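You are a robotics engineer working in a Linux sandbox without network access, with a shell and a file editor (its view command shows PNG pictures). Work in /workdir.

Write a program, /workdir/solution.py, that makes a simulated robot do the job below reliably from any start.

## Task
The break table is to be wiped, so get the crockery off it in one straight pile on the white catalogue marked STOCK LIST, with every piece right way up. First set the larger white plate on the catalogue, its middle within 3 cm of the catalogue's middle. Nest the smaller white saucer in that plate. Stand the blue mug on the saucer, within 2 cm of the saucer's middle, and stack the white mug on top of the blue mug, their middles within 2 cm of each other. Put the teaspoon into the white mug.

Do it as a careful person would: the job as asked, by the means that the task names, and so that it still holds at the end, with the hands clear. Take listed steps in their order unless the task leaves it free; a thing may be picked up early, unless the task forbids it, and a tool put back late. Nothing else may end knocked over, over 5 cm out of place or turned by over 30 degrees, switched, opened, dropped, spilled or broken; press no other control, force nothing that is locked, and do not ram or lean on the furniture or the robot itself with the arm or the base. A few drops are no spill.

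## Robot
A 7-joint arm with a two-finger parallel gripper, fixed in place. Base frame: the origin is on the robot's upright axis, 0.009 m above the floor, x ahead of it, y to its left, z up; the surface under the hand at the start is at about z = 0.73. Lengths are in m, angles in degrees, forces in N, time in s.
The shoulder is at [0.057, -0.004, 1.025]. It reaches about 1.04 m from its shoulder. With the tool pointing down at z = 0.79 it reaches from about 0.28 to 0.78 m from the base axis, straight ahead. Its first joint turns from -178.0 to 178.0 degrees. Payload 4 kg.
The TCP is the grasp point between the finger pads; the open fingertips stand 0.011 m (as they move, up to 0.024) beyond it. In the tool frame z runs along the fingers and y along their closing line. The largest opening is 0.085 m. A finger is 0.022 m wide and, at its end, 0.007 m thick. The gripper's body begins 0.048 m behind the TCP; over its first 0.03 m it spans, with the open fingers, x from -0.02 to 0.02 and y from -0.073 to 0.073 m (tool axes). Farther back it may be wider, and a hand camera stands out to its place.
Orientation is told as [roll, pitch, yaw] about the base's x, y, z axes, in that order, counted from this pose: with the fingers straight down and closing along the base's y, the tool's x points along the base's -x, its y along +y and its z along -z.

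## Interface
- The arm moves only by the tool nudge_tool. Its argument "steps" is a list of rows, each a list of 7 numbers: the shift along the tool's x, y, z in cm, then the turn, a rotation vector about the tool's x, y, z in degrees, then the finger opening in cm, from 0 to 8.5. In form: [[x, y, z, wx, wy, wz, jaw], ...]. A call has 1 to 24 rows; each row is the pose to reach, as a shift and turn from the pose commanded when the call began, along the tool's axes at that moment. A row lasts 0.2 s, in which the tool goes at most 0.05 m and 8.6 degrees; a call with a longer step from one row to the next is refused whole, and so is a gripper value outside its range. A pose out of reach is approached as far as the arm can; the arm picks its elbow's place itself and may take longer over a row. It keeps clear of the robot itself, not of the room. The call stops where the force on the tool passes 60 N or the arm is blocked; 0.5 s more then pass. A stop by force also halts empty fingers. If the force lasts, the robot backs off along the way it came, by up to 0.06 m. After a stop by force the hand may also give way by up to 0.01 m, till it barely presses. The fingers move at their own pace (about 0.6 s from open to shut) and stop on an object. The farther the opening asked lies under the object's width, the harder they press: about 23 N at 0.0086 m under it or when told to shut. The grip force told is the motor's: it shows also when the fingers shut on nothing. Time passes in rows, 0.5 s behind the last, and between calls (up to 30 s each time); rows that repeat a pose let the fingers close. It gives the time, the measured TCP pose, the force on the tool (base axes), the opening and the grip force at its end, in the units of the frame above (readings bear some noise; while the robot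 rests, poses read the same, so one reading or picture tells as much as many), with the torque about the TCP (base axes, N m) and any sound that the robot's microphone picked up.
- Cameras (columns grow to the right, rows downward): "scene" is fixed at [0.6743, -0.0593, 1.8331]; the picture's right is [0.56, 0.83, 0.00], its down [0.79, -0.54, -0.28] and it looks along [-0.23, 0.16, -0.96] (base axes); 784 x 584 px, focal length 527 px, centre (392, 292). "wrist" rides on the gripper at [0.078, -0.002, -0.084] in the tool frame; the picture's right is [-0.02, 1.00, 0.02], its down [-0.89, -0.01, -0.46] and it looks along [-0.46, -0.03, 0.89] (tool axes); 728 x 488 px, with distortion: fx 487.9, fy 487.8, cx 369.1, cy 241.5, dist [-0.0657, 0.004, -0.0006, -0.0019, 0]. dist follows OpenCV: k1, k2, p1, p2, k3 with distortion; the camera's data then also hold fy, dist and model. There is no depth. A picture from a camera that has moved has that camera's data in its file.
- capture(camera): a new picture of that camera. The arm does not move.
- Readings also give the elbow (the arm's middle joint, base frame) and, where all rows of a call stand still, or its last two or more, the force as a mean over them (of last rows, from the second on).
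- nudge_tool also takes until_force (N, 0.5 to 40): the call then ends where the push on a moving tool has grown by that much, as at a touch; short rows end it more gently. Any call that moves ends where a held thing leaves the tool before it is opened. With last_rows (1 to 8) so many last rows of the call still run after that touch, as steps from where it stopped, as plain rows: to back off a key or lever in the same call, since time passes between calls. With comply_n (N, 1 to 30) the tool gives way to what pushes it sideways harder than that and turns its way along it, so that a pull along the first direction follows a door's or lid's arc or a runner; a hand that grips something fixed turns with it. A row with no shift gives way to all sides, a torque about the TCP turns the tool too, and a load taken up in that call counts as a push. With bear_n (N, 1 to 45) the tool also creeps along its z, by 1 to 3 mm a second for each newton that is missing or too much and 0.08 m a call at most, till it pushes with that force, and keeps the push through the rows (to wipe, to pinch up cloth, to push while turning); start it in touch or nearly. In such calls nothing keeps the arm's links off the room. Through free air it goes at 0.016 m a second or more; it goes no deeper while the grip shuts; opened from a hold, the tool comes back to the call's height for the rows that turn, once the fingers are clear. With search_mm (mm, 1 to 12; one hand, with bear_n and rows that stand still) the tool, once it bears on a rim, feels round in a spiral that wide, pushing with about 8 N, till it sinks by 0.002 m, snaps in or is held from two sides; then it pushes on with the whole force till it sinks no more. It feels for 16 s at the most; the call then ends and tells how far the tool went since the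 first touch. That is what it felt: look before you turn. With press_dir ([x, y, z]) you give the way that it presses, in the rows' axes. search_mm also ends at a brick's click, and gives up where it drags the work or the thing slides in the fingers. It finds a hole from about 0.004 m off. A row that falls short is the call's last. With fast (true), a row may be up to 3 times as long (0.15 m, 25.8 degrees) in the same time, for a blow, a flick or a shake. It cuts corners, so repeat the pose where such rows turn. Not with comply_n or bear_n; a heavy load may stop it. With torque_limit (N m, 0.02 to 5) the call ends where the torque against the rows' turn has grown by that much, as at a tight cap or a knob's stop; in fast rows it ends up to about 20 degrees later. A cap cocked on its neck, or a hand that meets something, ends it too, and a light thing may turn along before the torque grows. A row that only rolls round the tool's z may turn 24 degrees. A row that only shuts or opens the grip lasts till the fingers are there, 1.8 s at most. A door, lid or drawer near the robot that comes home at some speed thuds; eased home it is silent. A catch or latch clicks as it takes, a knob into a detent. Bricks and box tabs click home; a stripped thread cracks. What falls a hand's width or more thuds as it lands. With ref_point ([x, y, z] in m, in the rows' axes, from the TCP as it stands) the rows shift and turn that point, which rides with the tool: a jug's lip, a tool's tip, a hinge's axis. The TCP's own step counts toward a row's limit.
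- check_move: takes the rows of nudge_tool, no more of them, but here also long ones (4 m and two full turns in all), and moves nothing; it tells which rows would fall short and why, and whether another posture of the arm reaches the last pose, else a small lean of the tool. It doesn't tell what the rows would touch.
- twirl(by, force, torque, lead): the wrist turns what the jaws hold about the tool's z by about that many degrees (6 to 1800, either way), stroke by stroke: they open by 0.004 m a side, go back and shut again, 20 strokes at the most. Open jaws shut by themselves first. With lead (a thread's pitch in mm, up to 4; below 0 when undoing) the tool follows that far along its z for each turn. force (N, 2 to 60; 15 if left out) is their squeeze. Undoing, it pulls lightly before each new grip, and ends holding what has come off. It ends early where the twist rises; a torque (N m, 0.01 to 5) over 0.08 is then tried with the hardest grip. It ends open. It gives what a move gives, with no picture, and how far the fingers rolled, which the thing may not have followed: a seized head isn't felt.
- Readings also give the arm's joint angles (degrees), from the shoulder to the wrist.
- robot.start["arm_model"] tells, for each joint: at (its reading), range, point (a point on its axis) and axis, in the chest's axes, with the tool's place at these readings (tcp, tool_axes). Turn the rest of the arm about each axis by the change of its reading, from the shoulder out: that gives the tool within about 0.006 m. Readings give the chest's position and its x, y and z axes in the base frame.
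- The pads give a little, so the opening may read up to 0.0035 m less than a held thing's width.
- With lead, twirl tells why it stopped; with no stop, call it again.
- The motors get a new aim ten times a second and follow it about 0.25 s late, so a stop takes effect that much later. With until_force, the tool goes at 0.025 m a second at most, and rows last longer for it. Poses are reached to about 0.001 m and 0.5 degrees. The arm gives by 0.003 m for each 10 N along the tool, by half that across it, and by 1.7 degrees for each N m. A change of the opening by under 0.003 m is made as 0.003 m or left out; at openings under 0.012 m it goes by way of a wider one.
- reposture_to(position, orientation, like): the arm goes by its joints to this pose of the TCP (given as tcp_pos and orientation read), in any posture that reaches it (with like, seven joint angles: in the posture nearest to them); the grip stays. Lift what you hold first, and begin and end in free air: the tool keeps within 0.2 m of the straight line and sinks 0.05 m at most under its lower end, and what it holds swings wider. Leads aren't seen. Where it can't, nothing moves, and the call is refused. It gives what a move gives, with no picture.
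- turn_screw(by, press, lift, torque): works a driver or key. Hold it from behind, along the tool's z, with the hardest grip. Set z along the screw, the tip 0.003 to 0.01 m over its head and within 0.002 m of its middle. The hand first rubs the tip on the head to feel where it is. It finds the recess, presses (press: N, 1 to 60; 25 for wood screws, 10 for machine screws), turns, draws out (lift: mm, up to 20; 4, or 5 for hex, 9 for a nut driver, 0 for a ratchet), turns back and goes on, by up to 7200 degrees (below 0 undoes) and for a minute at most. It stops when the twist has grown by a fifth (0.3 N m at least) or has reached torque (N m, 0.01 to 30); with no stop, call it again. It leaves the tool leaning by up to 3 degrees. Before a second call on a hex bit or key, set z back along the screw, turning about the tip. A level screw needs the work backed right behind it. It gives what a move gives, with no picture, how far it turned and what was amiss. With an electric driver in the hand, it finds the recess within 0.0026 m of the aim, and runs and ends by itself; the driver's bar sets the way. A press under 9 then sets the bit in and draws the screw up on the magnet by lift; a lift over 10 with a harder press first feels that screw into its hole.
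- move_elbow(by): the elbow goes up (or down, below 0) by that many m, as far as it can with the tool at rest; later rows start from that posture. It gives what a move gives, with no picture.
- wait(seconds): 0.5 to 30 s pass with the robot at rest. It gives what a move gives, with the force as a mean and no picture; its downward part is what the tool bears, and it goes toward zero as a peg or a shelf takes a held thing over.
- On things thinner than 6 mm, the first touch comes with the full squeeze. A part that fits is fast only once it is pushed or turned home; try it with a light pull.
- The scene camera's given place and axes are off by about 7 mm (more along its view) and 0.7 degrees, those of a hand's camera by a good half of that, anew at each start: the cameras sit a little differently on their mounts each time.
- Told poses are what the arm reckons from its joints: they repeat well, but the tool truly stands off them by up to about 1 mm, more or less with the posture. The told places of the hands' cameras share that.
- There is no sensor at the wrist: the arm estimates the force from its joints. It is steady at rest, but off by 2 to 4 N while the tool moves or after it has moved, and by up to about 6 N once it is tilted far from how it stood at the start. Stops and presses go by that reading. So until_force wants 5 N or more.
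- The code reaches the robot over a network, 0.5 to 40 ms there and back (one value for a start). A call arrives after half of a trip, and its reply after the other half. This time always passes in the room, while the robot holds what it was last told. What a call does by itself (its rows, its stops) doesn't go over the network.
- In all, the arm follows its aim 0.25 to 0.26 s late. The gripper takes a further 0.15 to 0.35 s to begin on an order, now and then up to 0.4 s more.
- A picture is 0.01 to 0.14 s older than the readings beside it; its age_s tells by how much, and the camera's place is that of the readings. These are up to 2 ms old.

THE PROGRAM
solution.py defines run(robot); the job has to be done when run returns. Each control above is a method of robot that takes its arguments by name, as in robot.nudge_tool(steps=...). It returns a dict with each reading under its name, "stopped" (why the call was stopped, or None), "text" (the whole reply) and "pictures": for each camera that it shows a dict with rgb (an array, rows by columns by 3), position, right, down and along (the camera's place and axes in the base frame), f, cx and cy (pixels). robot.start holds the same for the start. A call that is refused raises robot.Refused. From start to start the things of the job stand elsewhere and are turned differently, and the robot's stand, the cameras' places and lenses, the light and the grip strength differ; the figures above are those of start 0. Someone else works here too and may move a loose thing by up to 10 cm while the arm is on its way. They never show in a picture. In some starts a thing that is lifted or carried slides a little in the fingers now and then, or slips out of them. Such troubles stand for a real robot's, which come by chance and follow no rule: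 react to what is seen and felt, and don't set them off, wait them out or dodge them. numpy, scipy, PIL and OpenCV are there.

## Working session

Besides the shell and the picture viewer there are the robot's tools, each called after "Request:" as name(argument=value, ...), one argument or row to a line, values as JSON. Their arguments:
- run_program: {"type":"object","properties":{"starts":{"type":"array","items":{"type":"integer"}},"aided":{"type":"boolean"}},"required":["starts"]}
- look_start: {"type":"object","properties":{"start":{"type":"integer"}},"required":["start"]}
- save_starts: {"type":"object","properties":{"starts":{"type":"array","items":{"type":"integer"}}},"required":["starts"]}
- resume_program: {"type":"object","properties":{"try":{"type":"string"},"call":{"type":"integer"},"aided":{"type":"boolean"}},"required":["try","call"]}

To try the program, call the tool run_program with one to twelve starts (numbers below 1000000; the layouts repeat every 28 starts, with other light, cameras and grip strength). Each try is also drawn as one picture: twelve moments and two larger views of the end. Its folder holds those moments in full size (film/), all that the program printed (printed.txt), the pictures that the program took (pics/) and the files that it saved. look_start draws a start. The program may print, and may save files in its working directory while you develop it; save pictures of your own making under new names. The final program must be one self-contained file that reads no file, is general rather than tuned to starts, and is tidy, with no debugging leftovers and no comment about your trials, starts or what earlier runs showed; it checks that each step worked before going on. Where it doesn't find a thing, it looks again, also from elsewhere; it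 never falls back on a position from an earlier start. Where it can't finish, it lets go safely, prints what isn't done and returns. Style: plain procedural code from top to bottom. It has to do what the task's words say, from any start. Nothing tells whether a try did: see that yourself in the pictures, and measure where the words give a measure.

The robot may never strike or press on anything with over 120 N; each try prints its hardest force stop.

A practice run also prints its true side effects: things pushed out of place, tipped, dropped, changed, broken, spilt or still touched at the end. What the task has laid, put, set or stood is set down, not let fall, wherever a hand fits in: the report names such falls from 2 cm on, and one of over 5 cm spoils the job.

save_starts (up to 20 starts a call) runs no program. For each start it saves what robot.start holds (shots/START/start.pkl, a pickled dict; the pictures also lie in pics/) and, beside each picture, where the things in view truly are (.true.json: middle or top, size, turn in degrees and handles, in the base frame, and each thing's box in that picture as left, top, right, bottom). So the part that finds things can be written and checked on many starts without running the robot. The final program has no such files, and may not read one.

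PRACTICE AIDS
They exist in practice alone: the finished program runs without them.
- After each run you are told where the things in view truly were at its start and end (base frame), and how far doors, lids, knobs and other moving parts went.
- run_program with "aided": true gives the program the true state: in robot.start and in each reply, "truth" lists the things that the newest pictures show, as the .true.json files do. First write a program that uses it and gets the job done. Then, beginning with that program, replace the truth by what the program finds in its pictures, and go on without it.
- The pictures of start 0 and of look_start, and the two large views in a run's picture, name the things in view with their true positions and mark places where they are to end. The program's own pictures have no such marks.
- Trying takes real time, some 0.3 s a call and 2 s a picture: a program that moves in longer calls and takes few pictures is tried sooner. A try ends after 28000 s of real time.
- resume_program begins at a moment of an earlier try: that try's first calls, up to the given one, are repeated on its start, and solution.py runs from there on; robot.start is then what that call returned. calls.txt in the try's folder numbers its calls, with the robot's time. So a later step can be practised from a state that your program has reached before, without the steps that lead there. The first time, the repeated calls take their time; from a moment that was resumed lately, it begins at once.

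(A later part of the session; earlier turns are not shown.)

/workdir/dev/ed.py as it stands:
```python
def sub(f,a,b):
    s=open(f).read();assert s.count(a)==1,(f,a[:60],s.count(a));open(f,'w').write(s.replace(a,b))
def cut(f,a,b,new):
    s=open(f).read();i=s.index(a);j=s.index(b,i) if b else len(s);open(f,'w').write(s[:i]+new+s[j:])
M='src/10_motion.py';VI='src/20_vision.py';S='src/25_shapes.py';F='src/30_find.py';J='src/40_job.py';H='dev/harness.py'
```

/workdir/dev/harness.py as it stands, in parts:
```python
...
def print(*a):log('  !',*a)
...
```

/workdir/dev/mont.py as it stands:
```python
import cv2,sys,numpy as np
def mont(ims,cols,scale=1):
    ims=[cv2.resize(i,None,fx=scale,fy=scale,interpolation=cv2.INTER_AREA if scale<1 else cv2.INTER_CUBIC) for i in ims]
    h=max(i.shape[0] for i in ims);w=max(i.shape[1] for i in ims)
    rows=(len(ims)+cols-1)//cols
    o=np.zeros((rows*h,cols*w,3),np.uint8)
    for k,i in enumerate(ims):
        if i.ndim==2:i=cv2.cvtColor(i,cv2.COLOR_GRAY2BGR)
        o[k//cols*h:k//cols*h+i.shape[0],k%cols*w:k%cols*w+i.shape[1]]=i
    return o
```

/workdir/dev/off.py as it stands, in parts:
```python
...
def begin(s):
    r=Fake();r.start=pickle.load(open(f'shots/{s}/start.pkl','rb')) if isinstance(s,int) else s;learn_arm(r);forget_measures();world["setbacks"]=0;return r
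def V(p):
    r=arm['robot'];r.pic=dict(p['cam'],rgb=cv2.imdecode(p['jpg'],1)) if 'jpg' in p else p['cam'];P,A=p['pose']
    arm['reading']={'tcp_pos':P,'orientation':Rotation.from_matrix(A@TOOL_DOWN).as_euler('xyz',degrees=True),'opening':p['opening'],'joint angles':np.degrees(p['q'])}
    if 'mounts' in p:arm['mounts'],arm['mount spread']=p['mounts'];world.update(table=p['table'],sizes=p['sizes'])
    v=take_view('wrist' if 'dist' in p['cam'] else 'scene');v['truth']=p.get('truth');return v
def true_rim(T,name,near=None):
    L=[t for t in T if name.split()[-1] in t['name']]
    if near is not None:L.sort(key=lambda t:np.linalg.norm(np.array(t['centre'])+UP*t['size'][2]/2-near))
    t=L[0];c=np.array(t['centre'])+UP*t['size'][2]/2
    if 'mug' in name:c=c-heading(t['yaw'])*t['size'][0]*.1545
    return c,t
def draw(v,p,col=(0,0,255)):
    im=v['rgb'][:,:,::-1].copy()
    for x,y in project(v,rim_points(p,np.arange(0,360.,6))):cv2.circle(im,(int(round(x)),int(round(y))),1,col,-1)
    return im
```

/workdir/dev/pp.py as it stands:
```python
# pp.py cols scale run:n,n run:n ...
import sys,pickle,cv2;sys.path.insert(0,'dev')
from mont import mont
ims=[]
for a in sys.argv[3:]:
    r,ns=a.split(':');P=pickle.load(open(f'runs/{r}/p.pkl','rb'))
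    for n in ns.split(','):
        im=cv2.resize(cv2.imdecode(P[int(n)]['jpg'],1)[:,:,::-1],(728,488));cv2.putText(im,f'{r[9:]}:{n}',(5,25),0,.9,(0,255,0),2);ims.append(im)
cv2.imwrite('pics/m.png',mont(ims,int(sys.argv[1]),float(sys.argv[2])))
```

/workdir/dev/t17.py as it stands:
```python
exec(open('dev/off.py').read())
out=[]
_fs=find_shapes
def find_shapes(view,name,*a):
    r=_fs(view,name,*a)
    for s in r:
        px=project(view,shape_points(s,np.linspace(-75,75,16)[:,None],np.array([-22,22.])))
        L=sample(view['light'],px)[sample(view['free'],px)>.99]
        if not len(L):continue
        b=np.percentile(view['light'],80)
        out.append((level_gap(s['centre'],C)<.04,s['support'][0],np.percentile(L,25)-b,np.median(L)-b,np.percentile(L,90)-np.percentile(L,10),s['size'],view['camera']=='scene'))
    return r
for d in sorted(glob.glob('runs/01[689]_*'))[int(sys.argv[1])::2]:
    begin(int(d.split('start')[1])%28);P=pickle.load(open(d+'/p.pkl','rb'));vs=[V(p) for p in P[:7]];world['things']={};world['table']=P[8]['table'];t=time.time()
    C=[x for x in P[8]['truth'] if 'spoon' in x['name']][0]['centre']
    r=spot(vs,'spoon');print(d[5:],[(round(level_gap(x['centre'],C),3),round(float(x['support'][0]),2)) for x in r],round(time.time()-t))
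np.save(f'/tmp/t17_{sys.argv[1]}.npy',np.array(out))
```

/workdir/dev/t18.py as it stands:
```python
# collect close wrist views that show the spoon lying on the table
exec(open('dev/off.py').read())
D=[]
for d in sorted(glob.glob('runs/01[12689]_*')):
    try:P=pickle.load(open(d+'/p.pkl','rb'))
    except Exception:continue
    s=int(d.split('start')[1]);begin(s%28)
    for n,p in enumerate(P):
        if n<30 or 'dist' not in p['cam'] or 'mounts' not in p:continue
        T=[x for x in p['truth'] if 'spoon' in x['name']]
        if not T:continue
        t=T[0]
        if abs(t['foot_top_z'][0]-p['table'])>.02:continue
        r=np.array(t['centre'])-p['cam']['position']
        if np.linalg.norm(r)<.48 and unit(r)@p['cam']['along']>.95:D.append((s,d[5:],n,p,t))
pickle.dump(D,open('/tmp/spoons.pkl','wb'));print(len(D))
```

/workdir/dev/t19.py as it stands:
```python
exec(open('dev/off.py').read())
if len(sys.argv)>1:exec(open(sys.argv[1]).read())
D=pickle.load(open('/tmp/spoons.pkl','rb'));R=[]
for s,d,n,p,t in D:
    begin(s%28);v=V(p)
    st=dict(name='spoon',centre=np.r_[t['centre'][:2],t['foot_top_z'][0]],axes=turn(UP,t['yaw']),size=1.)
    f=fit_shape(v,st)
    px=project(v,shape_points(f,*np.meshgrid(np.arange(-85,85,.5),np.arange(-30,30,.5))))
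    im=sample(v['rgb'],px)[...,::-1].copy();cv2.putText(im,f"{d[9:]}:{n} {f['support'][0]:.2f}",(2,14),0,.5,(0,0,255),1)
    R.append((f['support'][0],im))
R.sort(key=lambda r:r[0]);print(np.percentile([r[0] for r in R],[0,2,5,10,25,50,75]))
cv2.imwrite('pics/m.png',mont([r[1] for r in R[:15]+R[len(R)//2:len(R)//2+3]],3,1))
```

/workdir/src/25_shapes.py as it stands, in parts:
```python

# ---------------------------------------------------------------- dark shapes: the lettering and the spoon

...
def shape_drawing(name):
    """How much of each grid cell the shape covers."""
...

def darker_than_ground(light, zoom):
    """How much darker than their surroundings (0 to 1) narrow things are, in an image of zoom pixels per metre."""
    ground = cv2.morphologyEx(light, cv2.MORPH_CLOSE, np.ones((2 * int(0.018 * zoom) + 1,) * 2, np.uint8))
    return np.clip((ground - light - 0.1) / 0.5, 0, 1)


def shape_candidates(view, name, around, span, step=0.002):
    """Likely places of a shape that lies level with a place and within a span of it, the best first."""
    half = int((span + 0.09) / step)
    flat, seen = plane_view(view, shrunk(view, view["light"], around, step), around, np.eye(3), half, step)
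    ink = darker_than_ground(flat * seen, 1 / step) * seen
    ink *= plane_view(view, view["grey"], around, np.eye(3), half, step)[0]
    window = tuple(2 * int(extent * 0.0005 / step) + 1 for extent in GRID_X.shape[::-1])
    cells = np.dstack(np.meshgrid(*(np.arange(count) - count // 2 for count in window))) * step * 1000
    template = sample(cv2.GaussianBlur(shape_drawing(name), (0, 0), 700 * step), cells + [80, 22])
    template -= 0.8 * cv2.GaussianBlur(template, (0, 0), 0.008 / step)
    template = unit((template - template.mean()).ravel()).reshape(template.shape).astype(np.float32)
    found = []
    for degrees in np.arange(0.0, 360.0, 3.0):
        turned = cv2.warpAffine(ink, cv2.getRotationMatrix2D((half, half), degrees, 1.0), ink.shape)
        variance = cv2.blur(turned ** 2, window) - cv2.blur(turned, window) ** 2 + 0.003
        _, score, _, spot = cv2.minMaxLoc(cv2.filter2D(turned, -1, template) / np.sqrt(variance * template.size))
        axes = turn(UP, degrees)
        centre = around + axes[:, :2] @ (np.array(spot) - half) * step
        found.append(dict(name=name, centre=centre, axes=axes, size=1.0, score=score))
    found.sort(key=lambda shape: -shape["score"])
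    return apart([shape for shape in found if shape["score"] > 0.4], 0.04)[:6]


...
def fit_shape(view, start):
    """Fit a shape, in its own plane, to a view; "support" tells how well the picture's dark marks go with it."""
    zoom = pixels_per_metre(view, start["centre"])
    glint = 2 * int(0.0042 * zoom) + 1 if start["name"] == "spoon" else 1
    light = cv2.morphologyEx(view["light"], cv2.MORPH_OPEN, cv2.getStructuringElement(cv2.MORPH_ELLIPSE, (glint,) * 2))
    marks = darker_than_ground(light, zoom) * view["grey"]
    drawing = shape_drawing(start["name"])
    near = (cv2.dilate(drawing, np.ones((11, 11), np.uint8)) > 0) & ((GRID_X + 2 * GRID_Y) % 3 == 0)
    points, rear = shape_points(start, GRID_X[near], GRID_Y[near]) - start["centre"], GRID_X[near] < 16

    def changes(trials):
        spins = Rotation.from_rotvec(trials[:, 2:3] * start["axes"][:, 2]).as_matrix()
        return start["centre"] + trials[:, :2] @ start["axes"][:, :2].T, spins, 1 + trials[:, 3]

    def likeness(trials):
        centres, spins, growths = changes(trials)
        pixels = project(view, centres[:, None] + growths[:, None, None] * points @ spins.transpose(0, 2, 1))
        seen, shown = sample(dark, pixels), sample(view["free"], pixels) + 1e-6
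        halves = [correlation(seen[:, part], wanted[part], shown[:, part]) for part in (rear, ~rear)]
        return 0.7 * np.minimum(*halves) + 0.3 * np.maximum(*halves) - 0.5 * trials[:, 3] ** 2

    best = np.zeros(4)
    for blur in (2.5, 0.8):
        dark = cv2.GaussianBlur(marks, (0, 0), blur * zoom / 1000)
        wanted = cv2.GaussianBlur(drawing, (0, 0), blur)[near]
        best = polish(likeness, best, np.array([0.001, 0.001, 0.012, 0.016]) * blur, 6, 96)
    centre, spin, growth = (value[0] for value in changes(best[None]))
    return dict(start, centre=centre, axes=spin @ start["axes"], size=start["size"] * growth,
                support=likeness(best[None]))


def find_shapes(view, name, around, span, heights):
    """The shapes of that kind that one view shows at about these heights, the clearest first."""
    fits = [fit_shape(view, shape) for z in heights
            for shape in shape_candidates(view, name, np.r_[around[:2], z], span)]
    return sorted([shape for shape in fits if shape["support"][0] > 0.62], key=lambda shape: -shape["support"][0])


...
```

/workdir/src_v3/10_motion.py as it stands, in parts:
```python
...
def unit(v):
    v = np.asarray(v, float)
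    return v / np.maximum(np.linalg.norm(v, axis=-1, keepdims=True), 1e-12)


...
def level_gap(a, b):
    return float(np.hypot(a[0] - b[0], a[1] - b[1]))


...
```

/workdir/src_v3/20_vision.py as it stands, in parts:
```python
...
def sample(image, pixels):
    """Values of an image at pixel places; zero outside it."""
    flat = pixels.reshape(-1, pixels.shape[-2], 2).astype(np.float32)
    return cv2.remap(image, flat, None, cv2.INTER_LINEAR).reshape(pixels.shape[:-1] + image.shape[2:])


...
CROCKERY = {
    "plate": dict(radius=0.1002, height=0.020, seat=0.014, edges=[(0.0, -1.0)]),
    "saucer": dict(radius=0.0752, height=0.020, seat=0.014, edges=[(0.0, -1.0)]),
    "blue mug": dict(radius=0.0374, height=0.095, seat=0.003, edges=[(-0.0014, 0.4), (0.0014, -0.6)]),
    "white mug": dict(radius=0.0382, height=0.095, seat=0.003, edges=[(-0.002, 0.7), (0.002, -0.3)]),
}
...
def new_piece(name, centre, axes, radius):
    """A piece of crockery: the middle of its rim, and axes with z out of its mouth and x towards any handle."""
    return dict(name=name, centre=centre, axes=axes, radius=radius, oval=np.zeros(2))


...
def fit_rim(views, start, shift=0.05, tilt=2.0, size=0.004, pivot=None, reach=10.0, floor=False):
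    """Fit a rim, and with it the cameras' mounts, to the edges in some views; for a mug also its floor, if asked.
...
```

```bash
cd /workdir && grep -B6 -A22 "slipped" runs/021_start67/log.txt | cut -c1-150 | grep -v "send None"; echo; for s in 67 68 69 70 71 73; do echo == $s; sed -n '/test/,$p' runs/021_start$s/log.txt | grep -E "measure.*(plate|saucer)|inspect|  !" | cut -c1-140 | sed 's/\[0\.[0-9]*, [-0-9., ]*\]//' | head -22; done
```

```text
 209.2     send take_piece [0.4955, 0.5519, 0.9148] F [2.0, 2.3, 0.0] o 0.0295 0.0  
 210.9     send take_piece [0.4944, 0.5526, 0.8658] F [3.2, 1.0, -0.2] o 0.0295 0.0  
 214.2     send take_piece [0.4958, 0.5521, 0.8059] F [2.3, 0.5, -1.0] o 0.0295 0.0  
 215.9     send take_piece [0.4954, 0.5525, 0.8063] F [2.1, 2.7, -0.8] o 0.0088 23.1  
 217.9   ~ carry mug0 world [32. -3.  2.] hand [-20.  25.  84.] yaw -84.0 -90.0 tilt 1 3
 217.9     send carry [0.4957, 0.5515, 0.8924] F [2.4, 0.9, -0.2] o 0.0 18.1 stopped in row 8: the held thing left the tool; the commanded pose is  
 217.9   ! Setback with the blue mug: the blue mug slipped out of the fingers
 219.8   ~ let_go mug0 world [-1. -4. -3.] hand [-4.  2.  1.] yaw -90.0 -91.0 tilt 3 0
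 219.8     send let_go [0.4956, 0.5515, 0.8922] F [4.5, 1.1, -0.9] o 0.022 0.0  
 224.2 measure 30 blue mug [0.504, 0.569, 0.814] err [0.5 0.8 0.4] tilt 1.5/0 yaw 1 sup [1. 1.] su 1.3 size 0.987
 232.0 measure 33 plate [0.71, 0.342, 0.8] err [-0.5  0.9 -1. ] tilt 0.6/0 yaw 39 sup [0.99 0.87] su 1.4 size 0.996
 238.0 measure 35 saucer [0.71, 0.34, 0.806] err [-0.4  1.  -0.8] tilt 1.0/0 yaw 118 sup [1. 1.] su 0.9 size 0.988
 243.8 measure 37 blue mug [0.503, 0.569, 0.814] err [0.1 0.3 0.6] tilt 1.7/0 yaw 1 sup [1. 1.] su 0.3 size 0.987
 243.8 route 585 0.01 [54. 45. -2. 70.  0. 39.  6.]
 247.3     send take_piece [0.4685, 0.585, 0.9123] F [1.0, 1.9, -2.1] o 0.0304 0.0  
 249.0   ~ take_piece mug0 world [-26.  84.   0.] hand [ 75. -64. -21.] yaw -91.0 -98.0 tilt 0 0
 249.0     send take_piece [0.4693, 0.5849, 0.8629] F [3.6, 0.9, -0.4] o 0.0304 0.0  
 249.0   ! Setback with the blue mug: the blue mug is no longer where it was
 251.3   ~ locate mug0 world [-2.  7.  0.] hand [-14. -55.  96.] yaw -98.0 -98.0 tilt 0 0
 261.1     reposture [  63.   25.  -15.   87. -115.  -38.  101.] None
 263.4 measure 40 blue mug [0.477, 0.66, 0.815] err [-1.3  0.9  1. ] tilt 0.7/0 yaw 2 sup [1. 1.] su 0.7 size 0.987
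 263.4 route 455 0.0 [64. 55.  5. 48. -0. 52. -8.]
 267.6     send take_piece [0.3962, 0.597, 1.1109] F [2.5, 1.6, -2.4] o 0.0295 0.0  
 276.8     reposture [65. 35.  6. 51. -0. 69. -6.] None
 279.1     send take_piece [0.4452, 0.6801, 0.9145] F [3.0, 0.5, 0.0] o 0.0295 0.1  
 280.8     send take_piece [0.4445, 0.68, 0.8643] F [3.6, 0.5, 0.3] o 0.0295 0.0  
 284.1     send take_piece [0.4451, 0.679, 0.8046] F [4.0, 2.3, -0.5] o 0.0295 0.0  
 285.6   ~ take_piece mug0 world [-3.  2.  1.] hand [-0. -4. -1.] yaw -98.0 -99.0 tilt 0 0

== 67
 306.0   ! Setback with the blue mug: test
 329.0 measure 48 plate  err [ 1.2  1.  -2.5] tilt 1.5/0 yaw 39 sup [0.98 0.71] su 2.1 size 0.996
 344.7 measure 50 saucer  err [ 0.1  1.1 -0.2] tilt 0.8/0 yaw 118 sup [0.97 0.71] su 0.8 size 0.988
 408.4   ! Setback with the white mug: test
 431.6 measure 62 FAILED plate  err [-10.5   0.9  -9.3] tilt 39.6/0 yaw 35 sup [0.76] su 0.0 size 0.997
 437.7 measure 64 plate  err [ 1.8  2.  -1.9] tilt 1.0/0 yaw 38 sup [0.65 0.77] su 1.5 size 0.996
 455.7 measure 66 FAILED saucer  err [-2.4  0.7 -3.7] tilt 38.8/0 yaw 114 sup [0.77] su 0.0 size 0.988
 462.3 measure 68 saucer  err [-0.2  1.7 -0.6] tilt 1.1/0 yaw 118 sup [0.77 0.77] su 1.2 size 0.987
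 548.9 slow inspect 9
 627.0   ! Done.
 627.0   ! VERDICT ok [1, 2, 2, 0, 23] [15, 6, 43, 90, 22] [0, 0, 0, 0, 2, 65] cpu 120
== 68
 264.0   ! Setback with the blue mug: test
 276.6 measure 40 plate  err [ 0.2  0.1 -0.6] tilt 0.8/0 yaw 46 sup [1.   0.77] su 1.7 size 1.010
 282.4 measure 42 saucer  err [ 0.5 -0.1 -2.7] tilt 1.3/0 yaw 124 sup [0.8 0.6] su 0.7 size 1.016
 345.1   ! Setback with the white mug: test
 364.6 measure 54 plate  err [-0.5 -0.4  0. ] tilt 0.8/0 yaw 46 sup [0.85 0.83] su 1.0 size 1.010
 378.7 measure 56 FAILED saucer  err [ -0.6   0.8 -11.1] tilt 34.0/0 yaw 127 sup [0.6] su 0.0 size 1.016
 392.9 measure 56 FAILED saucer  err [-40.  -14.9  56.4] tilt 37.2/0 yaw 118 sup [0.61] su 0.1 size 1.016
 395.4 inspect FAILED saucer [0.7  0.32 0.84] 59
 426.6 measure 68 FAILED saucer  err [-4.   2.6 -9.7] tilt 44.0/0 yaw 137 sup [0.61] su 0.1 size 1.016
 429.3 inspect FAILED saucer [0.71 0.34 0.8 ] 70
 476.0 inspect FAILED saucer [ 0.91 -0.35  0.95] 72
 500.0 measure 73 FAILED saucer  err [ 2.1  0.9 -5.3] tilt 6.8/0 yaw 124 sup [0.68] su 0.0 size 1.016
 513.5 measure 75 FAILED saucer [1.049, 0.308, 0.873] err [354.9 -11.8  31.3] tilt 11.6/0 yaw 125 sup [0.72] su 0.0 size 1.016
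 513.5 inspect FAILED saucer [0.79 0.38 0.87] 76
 513.5   ! Setback with the saucer: the saucer is not to be seen
 549.2 measure 77 FAILED saucer  err [ 2.4  3.1 -8. ] tilt 2.7/0 yaw 124 sup [0.58] su 0.0 size 1.000
 570.7 measure 77 FAILED saucer  err [116.   20.5  31.9] tilt 10.8/0 yaw 125 sup [0.68] su 0.1 size 1.000
 613.0 measure 82 FAILED saucer  err [-0.1  2.  -2.6] tilt 2.8/0 yaw 124 sup [0.56] su 0.0 size 1.000
 613.0 inspect FAILED saucer [0.7  0.32 0.84] 84
 613.0 slow inspect 9
 658.3 measure 93 FAILED saucer  err [ 6.9  1.5 43.8] tilt 27.9/0 yaw 124 sup [0.63] su 0.1 size 1.000
 670.6 inspect FAILED saucer [0.71 0.33 0.82] 95
== 69
 235.2   ! Setback with the blue mug: test
 258.5 measure 38 plate  err [ 1.8 -0.3 -1.8] tilt 1.4/0 yaw 88 sup [1.   0.61] su 1.7 size 1.023
 264.4 measure 40 saucer  err [ 0.1 -0.4 -1. ] tilt 0.8/0 yaw 118 sup [0.97 0.61] su 0.6 size 1.019
 333.7   ! Setback with the white mug: test
 364.9 measure 52 FAILED plate  err [-11.8  -0.4  -7.6] tilt 37.2/0 yaw 84 sup [0.76] su 0.0 size 1.021
 370.6 measure 52 FAILED plate  err [183.9  30.5 -37. ] tilt 11.8/0 yaw 88 sup [0.63] su 0.1 size 1.021
 380.5 measure 55 plate  err [ 0.6  0.2 -1.4] tilt 0.9/0 yaw 88 sup [0.58 0.67] su 2.0 size 1.019
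 404.9 measure 57 FAILED saucer  err [-3.1 -2.6 -3.8] tilt 38.2/0 yaw 112 sup [0.73] su 0.0 size 1.019
 412.1 measure 59 saucer  err [ 0.5 -0.6 -1.2] tilt 0.7/0 yaw 118 sup [0.68 0.59] su 0.9 size 1.019
 449.6 slow inspect 8
 527.4   ! Done.
 527.4   ! VERDICT ok [5, 2, 1, 0, 22] [16, 7, 44, 93, 22] [0, 0, 0, 0, 2, 64] cpu 86
== 70
 333.7   ! Setback with the blue mug: test
 362.9 measure 37 plate  err [-1.4 -1.  -0.5] tilt 0.2/0 yaw 48 sup [1.   0.76] su 0.9 size 1.018
 386.6 measure 39 saucer  err [-2.  -1.2 -0.8] tilt 0.7/0 yaw 108 sup [0.96 0.71] su 0.5 size 1.018
 438.2   ! Setback with the white mug: test
 480.8 measure 51 FAILED plate  err [-13.5  -4.9  -6.1] tilt 41.0/0 yaw 43 sup [0.82] su 0.0 size 1.019
 506.6 measure 53 plate  err [-0.5 -0.9 -1.1] tilt 0.5/0 yaw 48 sup [0.8  0.73] su 0.6 size 1.019
 522.9 measure 55 FAILED saucer  err [-5.  -2.1 -4.9] tilt 40.7/0 yaw 104 sup [0.72] su 0.0 size 1.018
 543.0 measure 57 saucer  err [-1.3 -0.8 -1.3] tilt 0.9/0 yaw 108 sup [0.68 0.71] su 0.5 size 1.018
 572.3 slow inspect 9
 643.6   ! Done.
 643.6   ! VERDICT ok [4, 1, 1, 1, 23] [16, 6, 43, 92, 23] [0, 0, 0, 0, 1, 68] cpu 87
== 71
 234.3   ! Setback with the blue mug: test
 246.7 measure 35 plate  err [ 0.   1.3 -2.8] tilt 0.6/0 yaw 48 sup [0.78 0.69] su 1.3 size 1.015
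 252.8 measure 37 saucer  err [ 0.7 -0.3  0.3] tilt 1.0/0 yaw 112 sup [0.97 0.72] su 0.6 size 1.018
 306.4   ! Setback with the white mug: test
 337.5 measure 49 plate  err [-1.1  0.9 -1.6] tilt 0.9/0 yaw 48 sup [0.68 0.68] su 1.1 size 1.013
 361.6 measure 51 FAILED saucer  err [-1.8 -1.9 -2.8] tilt 37.0/0 yaw 106 sup [0.76] su 0.0 size 1.019
 377.9 measure 53 saucer  err [ 1.  -0.3 -0.2] tilt 0.9/0 yaw 112 sup [0.73 0.72] su 0.7 size 1.018
 463.7 inspect FAILED spoon [0.52 0.2  0.76] 62
 463.7 slow inspect 23
 595.4 slow inspect 29
 617.3   ! Setback with the spoon: the spoon slipped out of the fingers
 648.2 slow inspect 7
 726.4   ! Done.
 726.4   ! VERDICT ok [4, 1, 1, 1, 23] [17, 6, 44, 92, 23] [0, 0, 0, 0, 4, 63] cpu 151
== 73
 333.9   ! Setback with the blue mug: test
 378.4 measure 35 plate  err [ 0.   0.2 -1.7] tilt 0.2/0 yaw 65 sup [0.99 0.76] su 0.9 size 1.011
 404.5 measure 37 saucer  err [-0.4 -0.1 -0.4] tilt 0.4/0 yaw 152 sup [0.97 0.72] su 0.7 size 1.002
 476.7   ! Setback with the white mug: test
 503.0 measure 49 FAILED plate  err [-9.3  4.6 -5.4] tilt 37.0/0 yaw 71 sup [0.8] su 0.0 size 1.012
 527.3 measure 51 plate  err [ 0.2  0.6 -3.3] tilt 0.8/0 yaw 65 sup [0.72 0.68] su 2.1 size 1.010
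 554.2 measure 53 saucer  err [-0.1 -0.6  0.5] tilt 0.8/0 yaw 152 sup [0.7  0.74] su 0.8 size 1.001
 589.6 slow inspect 8
 669.6   ! Done.
 669.6   ! VERDICT ok [7, 3, 1, 1, 26] [16, 6, 44, 93, 24] [0, 0, 0, 0, 3, 68] cpu 84
```

```bash
cd /workdir && awk '$1>385' runs/021_start71/log.txt | grep -v -E "send|reposture" | cut -c1-150; python3 dev/pp.py 2 0.7 021_start71:59,60,61,62
```

```text
 394.2 measure 55 white mug [0.752, 0.283, 1.018] err [1.6 0.1 0.5] tilt 0.1/1 yaw 3 sup [1.   0.99] su 0.7 size 1.016
 416.3 measure 57 FAILED spoon [0.525, 0.2, 0.759] err [-0.4  0.6  5.9] tilt 0.0/0 yaw 0 sup [0.97] su 0.0 size 1.001
 453.4 measure 59 FAILED spoon [0.525, 0.2, 0.759] err [-0.2  0.6  5.9] tilt 0.0/0 yaw 0 sup [0.97] su 0.0 size 1.000
 463.7 measure 61 FAILED spoon [0.779, 0.133, 0.782] err [254.2 -66.5  29.4] tilt 0.0/0 yaw -122 sup [0.65] su 0.0 size 1.180
 463.7 inspect FAILED spoon [0.52 0.2  0.76] 62
 463.7 slow inspect 23
 463.7 route 4 0 [ 27.   1.  -8. 100. 142. -63. -18.]
 483.5 spot spoon ['spoon [0.525, 0.2, 0.753] err [ 0.1  0.8 -0. ] tilt 0.0/0 yaw 1 sup [0.91] su 0.0 size 1.033'] 3
 483.5 slow spot 18
 530.9 measure 71 FAILED spoon [0.525, 0.199, 0.76] err [-0.4  0.4  6.6] tilt 0.0/0 yaw 0 sup [0.97] su 0.0 size 0.998
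 568.0 measure 73 FAILED spoon [0.525, 0.199, 0.76] err [-0.4  0.1  6.6] tilt 0.0/0 yaw 0 sup [0.97] su 0.0 size 0.999
 573.2 slow sightings 6
 595.4 measure 75 spoon [0.525, 0.198, 0.753] err [-0.5 -1.  -0. ] tilt 0.0/0 yaw 0 sup [0.76] su 0.0 size 1.037
 595.4 slow inspect 29
 595.4 route 126 0.18 [ 11.  37. -16.  86.  11.  60. -81.]
 617.3   ~ carry teaspoon world [ 5. -7.  0.] hand [ 8.  1. 83.] yaw 127.0 129.0 tilt 0 5
 617.3   ! Setback with the spoon: the spoon slipped out of the fingers
 629.7 measure 78 white mug [0.752, 0.283, 1.018] err [1.7 0.4 0.1] tilt 0.1/1 yaw 3 sup [1.   0.99] su 0.9 size 1.016
 648.2 measure 80 spoon [0.529, 0.193, 0.753] err [-0.   0.6  2. ] tilt 0.0/5 yaw -0 sup [0.96] su 0.0 size 1.016
 648.2 slow inspect 7
 648.2 route 126 0.18 [ 10.  37. -17.  85.  11.  60. -80.]
 699.5   ~ put_spoon teaspoon world [ 4. -1. -4.] hand [-2.  0.  5.] yaw 172.0 171.0 tilt 67 63
 705.8 sparkle 83 0.126
 718.8 measure 84 white mug [0.755, 0.282, 1.018] err [1.1 0.1 1.5] tilt 3.0/4 yaw 49 sup [0.99 0.98] su 0.6 size 1.016
 725.0 sparkle 86 0.111
 726.4   ! Done.
 726.4   ! VERDICT ok [4, 1, 1, 1, 23] [17, 6, 44, 92, 23] [0, 0, 0, 0, 4, 63] cpu 151
```

View /workdir/pics/m.png

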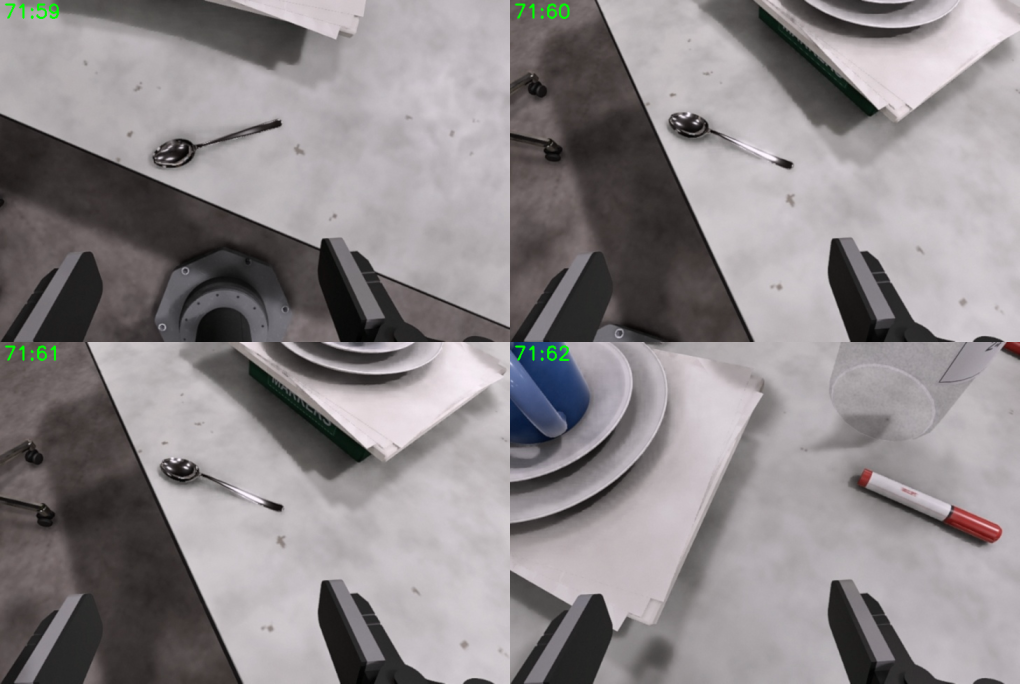

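```bash
cd /workdir && sed -i "s/glob.glob('runs\/01\[12689\]_\*')/glob.glob('runs\/01[12689]_*')+glob.glob('runs\/02*')/" dev/t18.py && python3 dev/t18.py && python3 dev/t19.py && cp src/25_shapes.py /tmp/old_shapes.py && python3 - <<'E'
exec(open('dev/ed.py').read())
cut(S,'def darker_than_ground','def shape_candidates','''def marks_in(light, zoom, name):
    """How far (0 to 1) narrow things stand out in an image of zoom pixels per metre: dark, or glinting if of steel."""
    glint = 2 * int(0.0048 * zoom) + 1 if name == "spoon" else 1
    matt = cv2.morphologyEx(light, cv2.MORPH_OPEN, cv2.getStructuringElement(cv2.MORPH_ELLIPSE, (glint, glint)))
    ground = cv2.morphologyEx(matt, cv2.MORPH_CLOSE, np.ones((2 * int(0.018 * zoom) + 1,) * 2, np.uint8))
    return np.clip(np.maximum((ground - matt - 0.1) / 0.5, (light - ground - 0.03) / 0.12), 0, 1)


''')
sub(S,'darker_than_ground(flat * seen, 1 / step) * seen','marks_in(flat * seen, 1 / step, name) * seen')
cut(S,'    glint = 2 * int(0.0042','    drawing = shape_drawing(start','''    marks = marks_in(view["light"], zoom, start["name"]) * view["grey"]
''')
sub(S,"the picture's dark marks go with it","the picture's marks go with it")
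s=open(S).read().replace('sample(dark, pixels)','sample(blurred, pixels)').replace('        dark = cv2.GaussianBlur','        blurred = cv2.GaussianBlur').replace('dark shapes: the','flat shapes: the');open(S,'w').write(s)
E
python3 dev/t19.py
```

```text
226
[0.12 0.52 0.61 0.7  0.79 0.87 0.92]
[0.12 0.51 0.72 0.75 0.81 0.87 0.92]
```

View /workdir/pics/m.png

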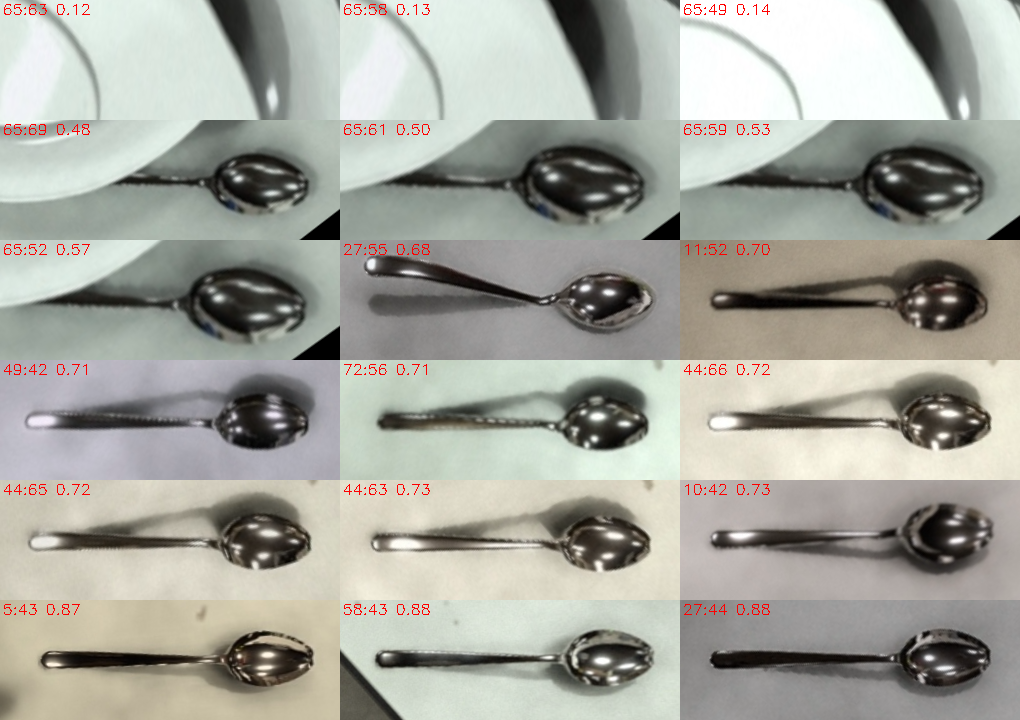

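```bash
cd /workdir; cat > dev/t20.py <<'E'
exec(open('dev/off.py').read())
D=pickle.load(open('/tmp/spoons.pkl','rb'));ok=0;R=[]
for s,d,n,p,t in D[int(sys.argv[1])::2]:
    if s==65:continue
    begin(s%28);v=V(p);c=np.r_[t['centre'][:2],t['foot_top_z'][0]]
    f=find_shapes(v,'spoon',c,.15,[c[2]+.007])
    if f and level_gap(f[0]['centre'],c)<.015:ok+=1;R.append((f[0]['support'][0],f[0]['score'],max([x['support'][0] for x in f[1:] if level_gap(x['centre'],c)>.03],default=0)))
    else:print(d,n,[(round(level_gap(x['centre'],c),3),x['support']) for x in f])
print(ok);print(np.percentile(R,[0,5,50,95,100],axis=0).T)
E
(python3 dev/t20.py 0 > /tmp/c0 2>&1 &  python3 dev/t20.py 1 > /tmp/c1 2>&1; wait); cat /tmp/c0 /tmp/c1
```

```text
108
[[0.65 0.74 0.88 0.96 0.97]
 [0.6  0.65 0.79 0.86 0.87]
 [0.   0.   0.   0.66 0.71]]
108
[[0.71 0.73 0.88 0.96 0.98]
 [0.6  0.63 0.79 0.87 0.89]
 [0.   0.   0.   0.67 0.75]]
```

```bash
cd /workdir && (python3 dev/t17.py 0 > /tmp/d0 2>&1 &  python3 dev/t17.py 1 > /tmp/d1 2>&1; wait); paste <(cat /tmp/b0 /tmp/b1 | cut -c1-27) <(cat /tmp/d0 /tmp/d1| cut -c12-42)
```

```text
016_start14 [(0.003, 0.94),	 [(0.003, 0.95), (0.372, 0.66),
016_start17 [(0.021, 0.9)] 	 [(0.012, 0.91), (0.981, 0.66)]
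016_start20 [(0.025, 0.83),	 [(0.024, 0.84), (0.91, 0.73), 
016_start23 [(0.009, 0.88),	 [(0.009, 0.83), (0.369, 0.67),
016_start26 [(0.884, 0.74),	 [(0.014, 0.82), (0.884, 0.74),
016_start3 [(0.005, 0.95), 	[(0.005, 0.95), (0.716, 0.73), 
018_start40 [(0.002, 0.86),	 [(0.003, 0.88), (0.389, 0.66),
018_start42 [(0.011, 0.96),	 [(0.011, 0.96), (0.654, 0.72),
018_start44 [(0.995, 0.74),	 [(0.007, 0.78), (0.995, 0.74),
018_start46 [(0.641, 0.71),	 [(0.64, 0.71), (0.011, 0.67), 
018_start48 [(0.007, 0.95),	 [(0.007, 0.94), (0.419, 0.66),
018_start50 [(0.009, 0.97),	 [(0.009, 0.97), (0.504, 0.76),
019_start52 [(0.005, 0.87),	 [(0.005, 0.87), (0.843, 0.81),
019_start54 [(1.101, 0.8), 	 [(0.006, 0.89), (1.102, 0.79),
019_start56 [(0.027, 0.81),	 [(0.027, 0.81), (0.907, 0.66),
019_start58 [(0.003, 0.88),	 [(0.003, 0.9), (0.848, 0.69), 
019_start60 [(0.013, 0.89),	 [(0.012, 0.91), (0.641, 0.64),
019_start62 [(0.006, 0.94),	 [(0.006, 0.94), (0.608, 0.67),
016_start15 [(0.01, 0.93), 	 [(0.01, 0.93), (0.566, 0.76), 
016_start19 [(0.023, 0.91),	 [(0.005, 0.93), (0.826, 0.72),
016_start21 [(0.012, 0.95)]	 [(0.012, 0.94), (0.771, 0.68)]
016_start24 [(0.019, 0.92),	 [(0.019, 0.92), (0.729, 0.74),
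016_start27 [(0.001, 0.83),	 [(0.0, 0.87), (0.37, 0.66), (0
016_start5 [(0.005, 0.9), (	[(0.005, 0.91), (0.581, 0.71), 
018_start41 [(0.005, 0.92),	 [(0.005, 0.91), (0.569, 0.65),
018_start43 [(0.018, 0.93),	 [(0.018, 0.93), (0.591, 0.71),
018_start45 [(0.019, 0.91),	 [(0.008, 0.91), (0.823, 0.71),
018_start47 [(0.015, 0.84),	 [(0.006, 0.92), (0.363, 0.66),
018_start49 [(0.014, 0.87),	 [(0.014, 0.86), (0.739, 0.68),
018_start51 [(0.007, 0.94),	 [(0.008, 0.86), (0.286, 0.67),
019_start53 [(0.921, 0.75),	 [(0.002, 0.82), (0.921, 0.76),
019_start55 [(0.004, 0.85),	 [(0.004, 0.9), (0.717, 0.7), (
019_start57 [(0.023, 0.93),	 [(0.023, 0.93), (0.762, 0.69),
019_start59 [(0.019, 0.91),	 [(0.019, 0.93), (0.904, 0.77),
019_start61 [(0.023, 0.96),	 [(0.008, 0.95), (0.689, 0.73),
019_start72 [(0.981, 0.74),	 [(0.007, 0.83), (0.981, 0.74),
```

```bash
cd /workdir && cat > dev/t21.py <<'E'
exec(open('dev/off.py').read())
ims=[]
for d in sorted(glob.glob('runs/021_*')):
    s=int(d.split('start')[1]);begin(s%28);P=pickle.load(open(d+'/p.pkl','rb'));o=[]
    for n,p in enumerate(P[:75]):
        if 'dist' not in p['cam'] or n<30:continue
        T=p['truth'];c,t=true_rim(T,'saucer');k=sum(level_gap(x['centre'],c)<.04 and x['centre'][2]>c[2] for x in T if x['name']=='mug')
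        r=c-p['cam']['position'];a=np.degrees(np.arccos(-unit(r)[2]))
        if not k or not 22<a<50 or np.linalg.norm(r)>.48 or unit(r)@p['cam']['along']<.97:continue
        v=V(p);F=[fit_rim([v],new_piece(m,true_rim(T,m)[0],np.eye(3),CROCKERY[m]['radius']*P[30]['sizes'][m]),shift=.002,tilt=1.) for m in('plate','saucer')]
        o.append(f"{n}:k{k} a{a:.0f} d{np.linalg.norm(r):.2f} {F[0]['support'][0]:.2f} {F[1]['support'][0]:.2f}")
        ims.append((F[1]['support'][0],draw(v,F[1])))
    print(s,' | '.join(o))
ims.sort(key=lambda x:x[0]);cv2.imwrite('pics/m.png',mont([x[1] for x in ims[:2]],2,.7))
E
python3 dev/t21.py
```

```text
67 46:k1 a25 d0.29 0.75 0.72 | 49:k1 a34 d0.26 0.69 0.71 | 51:k1 a34 d0.27 0.69 0.71 | 53:k1 a25 d0.29 0.75 0.72 | 64:k2 a39 d0.32 0.73 0.76 | 68:k2 a38 d0.33 0.71 0.77 | 69:k2 a50 d0.26 0.74 0.80
68 38:k1 a25 d0.29 0.81 0.54 | 41:k1 a36 d0.27 0.77 0.57 | 43:k1 a34 d0.27 0.78 0.60 | 45:k1 a25 d0.29 0.81 0.55 | 53:k2 a24 d0.31 0.78 0.53 | 54:k2 a23 d0.33 0.85 0.58 | 57:k2 a47 d0.26 0.76 0.57 | 58:k2 a46 d0.34 0.79 0.47 | 59:k2 a38 d0.33 0.81 0.45 | 68:k2 a23 d0.28 0.76 0.55 | 70:k2 a46 d0.29 0.79 0.55 | 74:k2 a35 d0.26 0.81 0.49
69 36:k1 a25 d0.29 0.65 0.63 | 39:k1 a35 d0.26 0.63 0.60 | 41:k1 a34 d0.27 0.64 0.61 | 43:k1 a25 d0.29 0.66 0.62 | 51:k2 a24 d0.30 0.69 0.62 | 55:k2 a39 d0.32 0.62 0.67 | 56:k2 a44 d0.26 0.71 0.65 | 59:k2 a38 d0.33 0.63 0.68 | 60:k2 a42 d0.26 0.71 0.62
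70 35:k1 a26 d0.29 0.80 0.65 | 38:k1 a36 d0.26 0.75 0.71 | 40:k1 a35 d0.27 0.77 0.70 | 42:k1 a26 d0.29 0.79 0.64 | 50:k2 a24 d0.31 0.79 0.66 | 51:k2 a22 d0.32 0.79 0.68 | 53:k2 a22 d0.32 0.80 0.68 | 54:k2 a44 d0.26 0.73 0.74 | 55:k2 a22 d0.33 0.83 0.68 | 57:k2 a39 d0.33 0.78 0.68 | 58:k2 a35 d0.27 0.73 0.72
71 33:k1 a24 d0.29 0.79 0.71 | 36:k1 a34 d0.27 0.66 0.72 | 38:k1 a34 d0.27 0.68 0.72 | 40:k1 a24 d0.29 0.78 0.70 | 48:k2 a23 d0.31 0.67 0.69 | 50:k2 a43 d0.26 0.68 0.69 | 52:k2 a49 d0.27 0.72 0.76 | 53:k2 a38 d0.33 0.68 0.73 | 54:k2 a41 d0.27 0.68 0.73
73 33:k1 a24 d0.30 0.80 0.65 | 36:k1 a34 d0.27 0.75 0.71 | 38:k1 a33 d0.28 0.76 0.73 | 40:k1 a24 d0.30 0.77 0.65 | 51:k2 a30 d0.33 0.78 0.66 | 52:k2 a34 d0.27 0.68 0.70 | 54:k2 a41 d0.27 0.72 0.74
```

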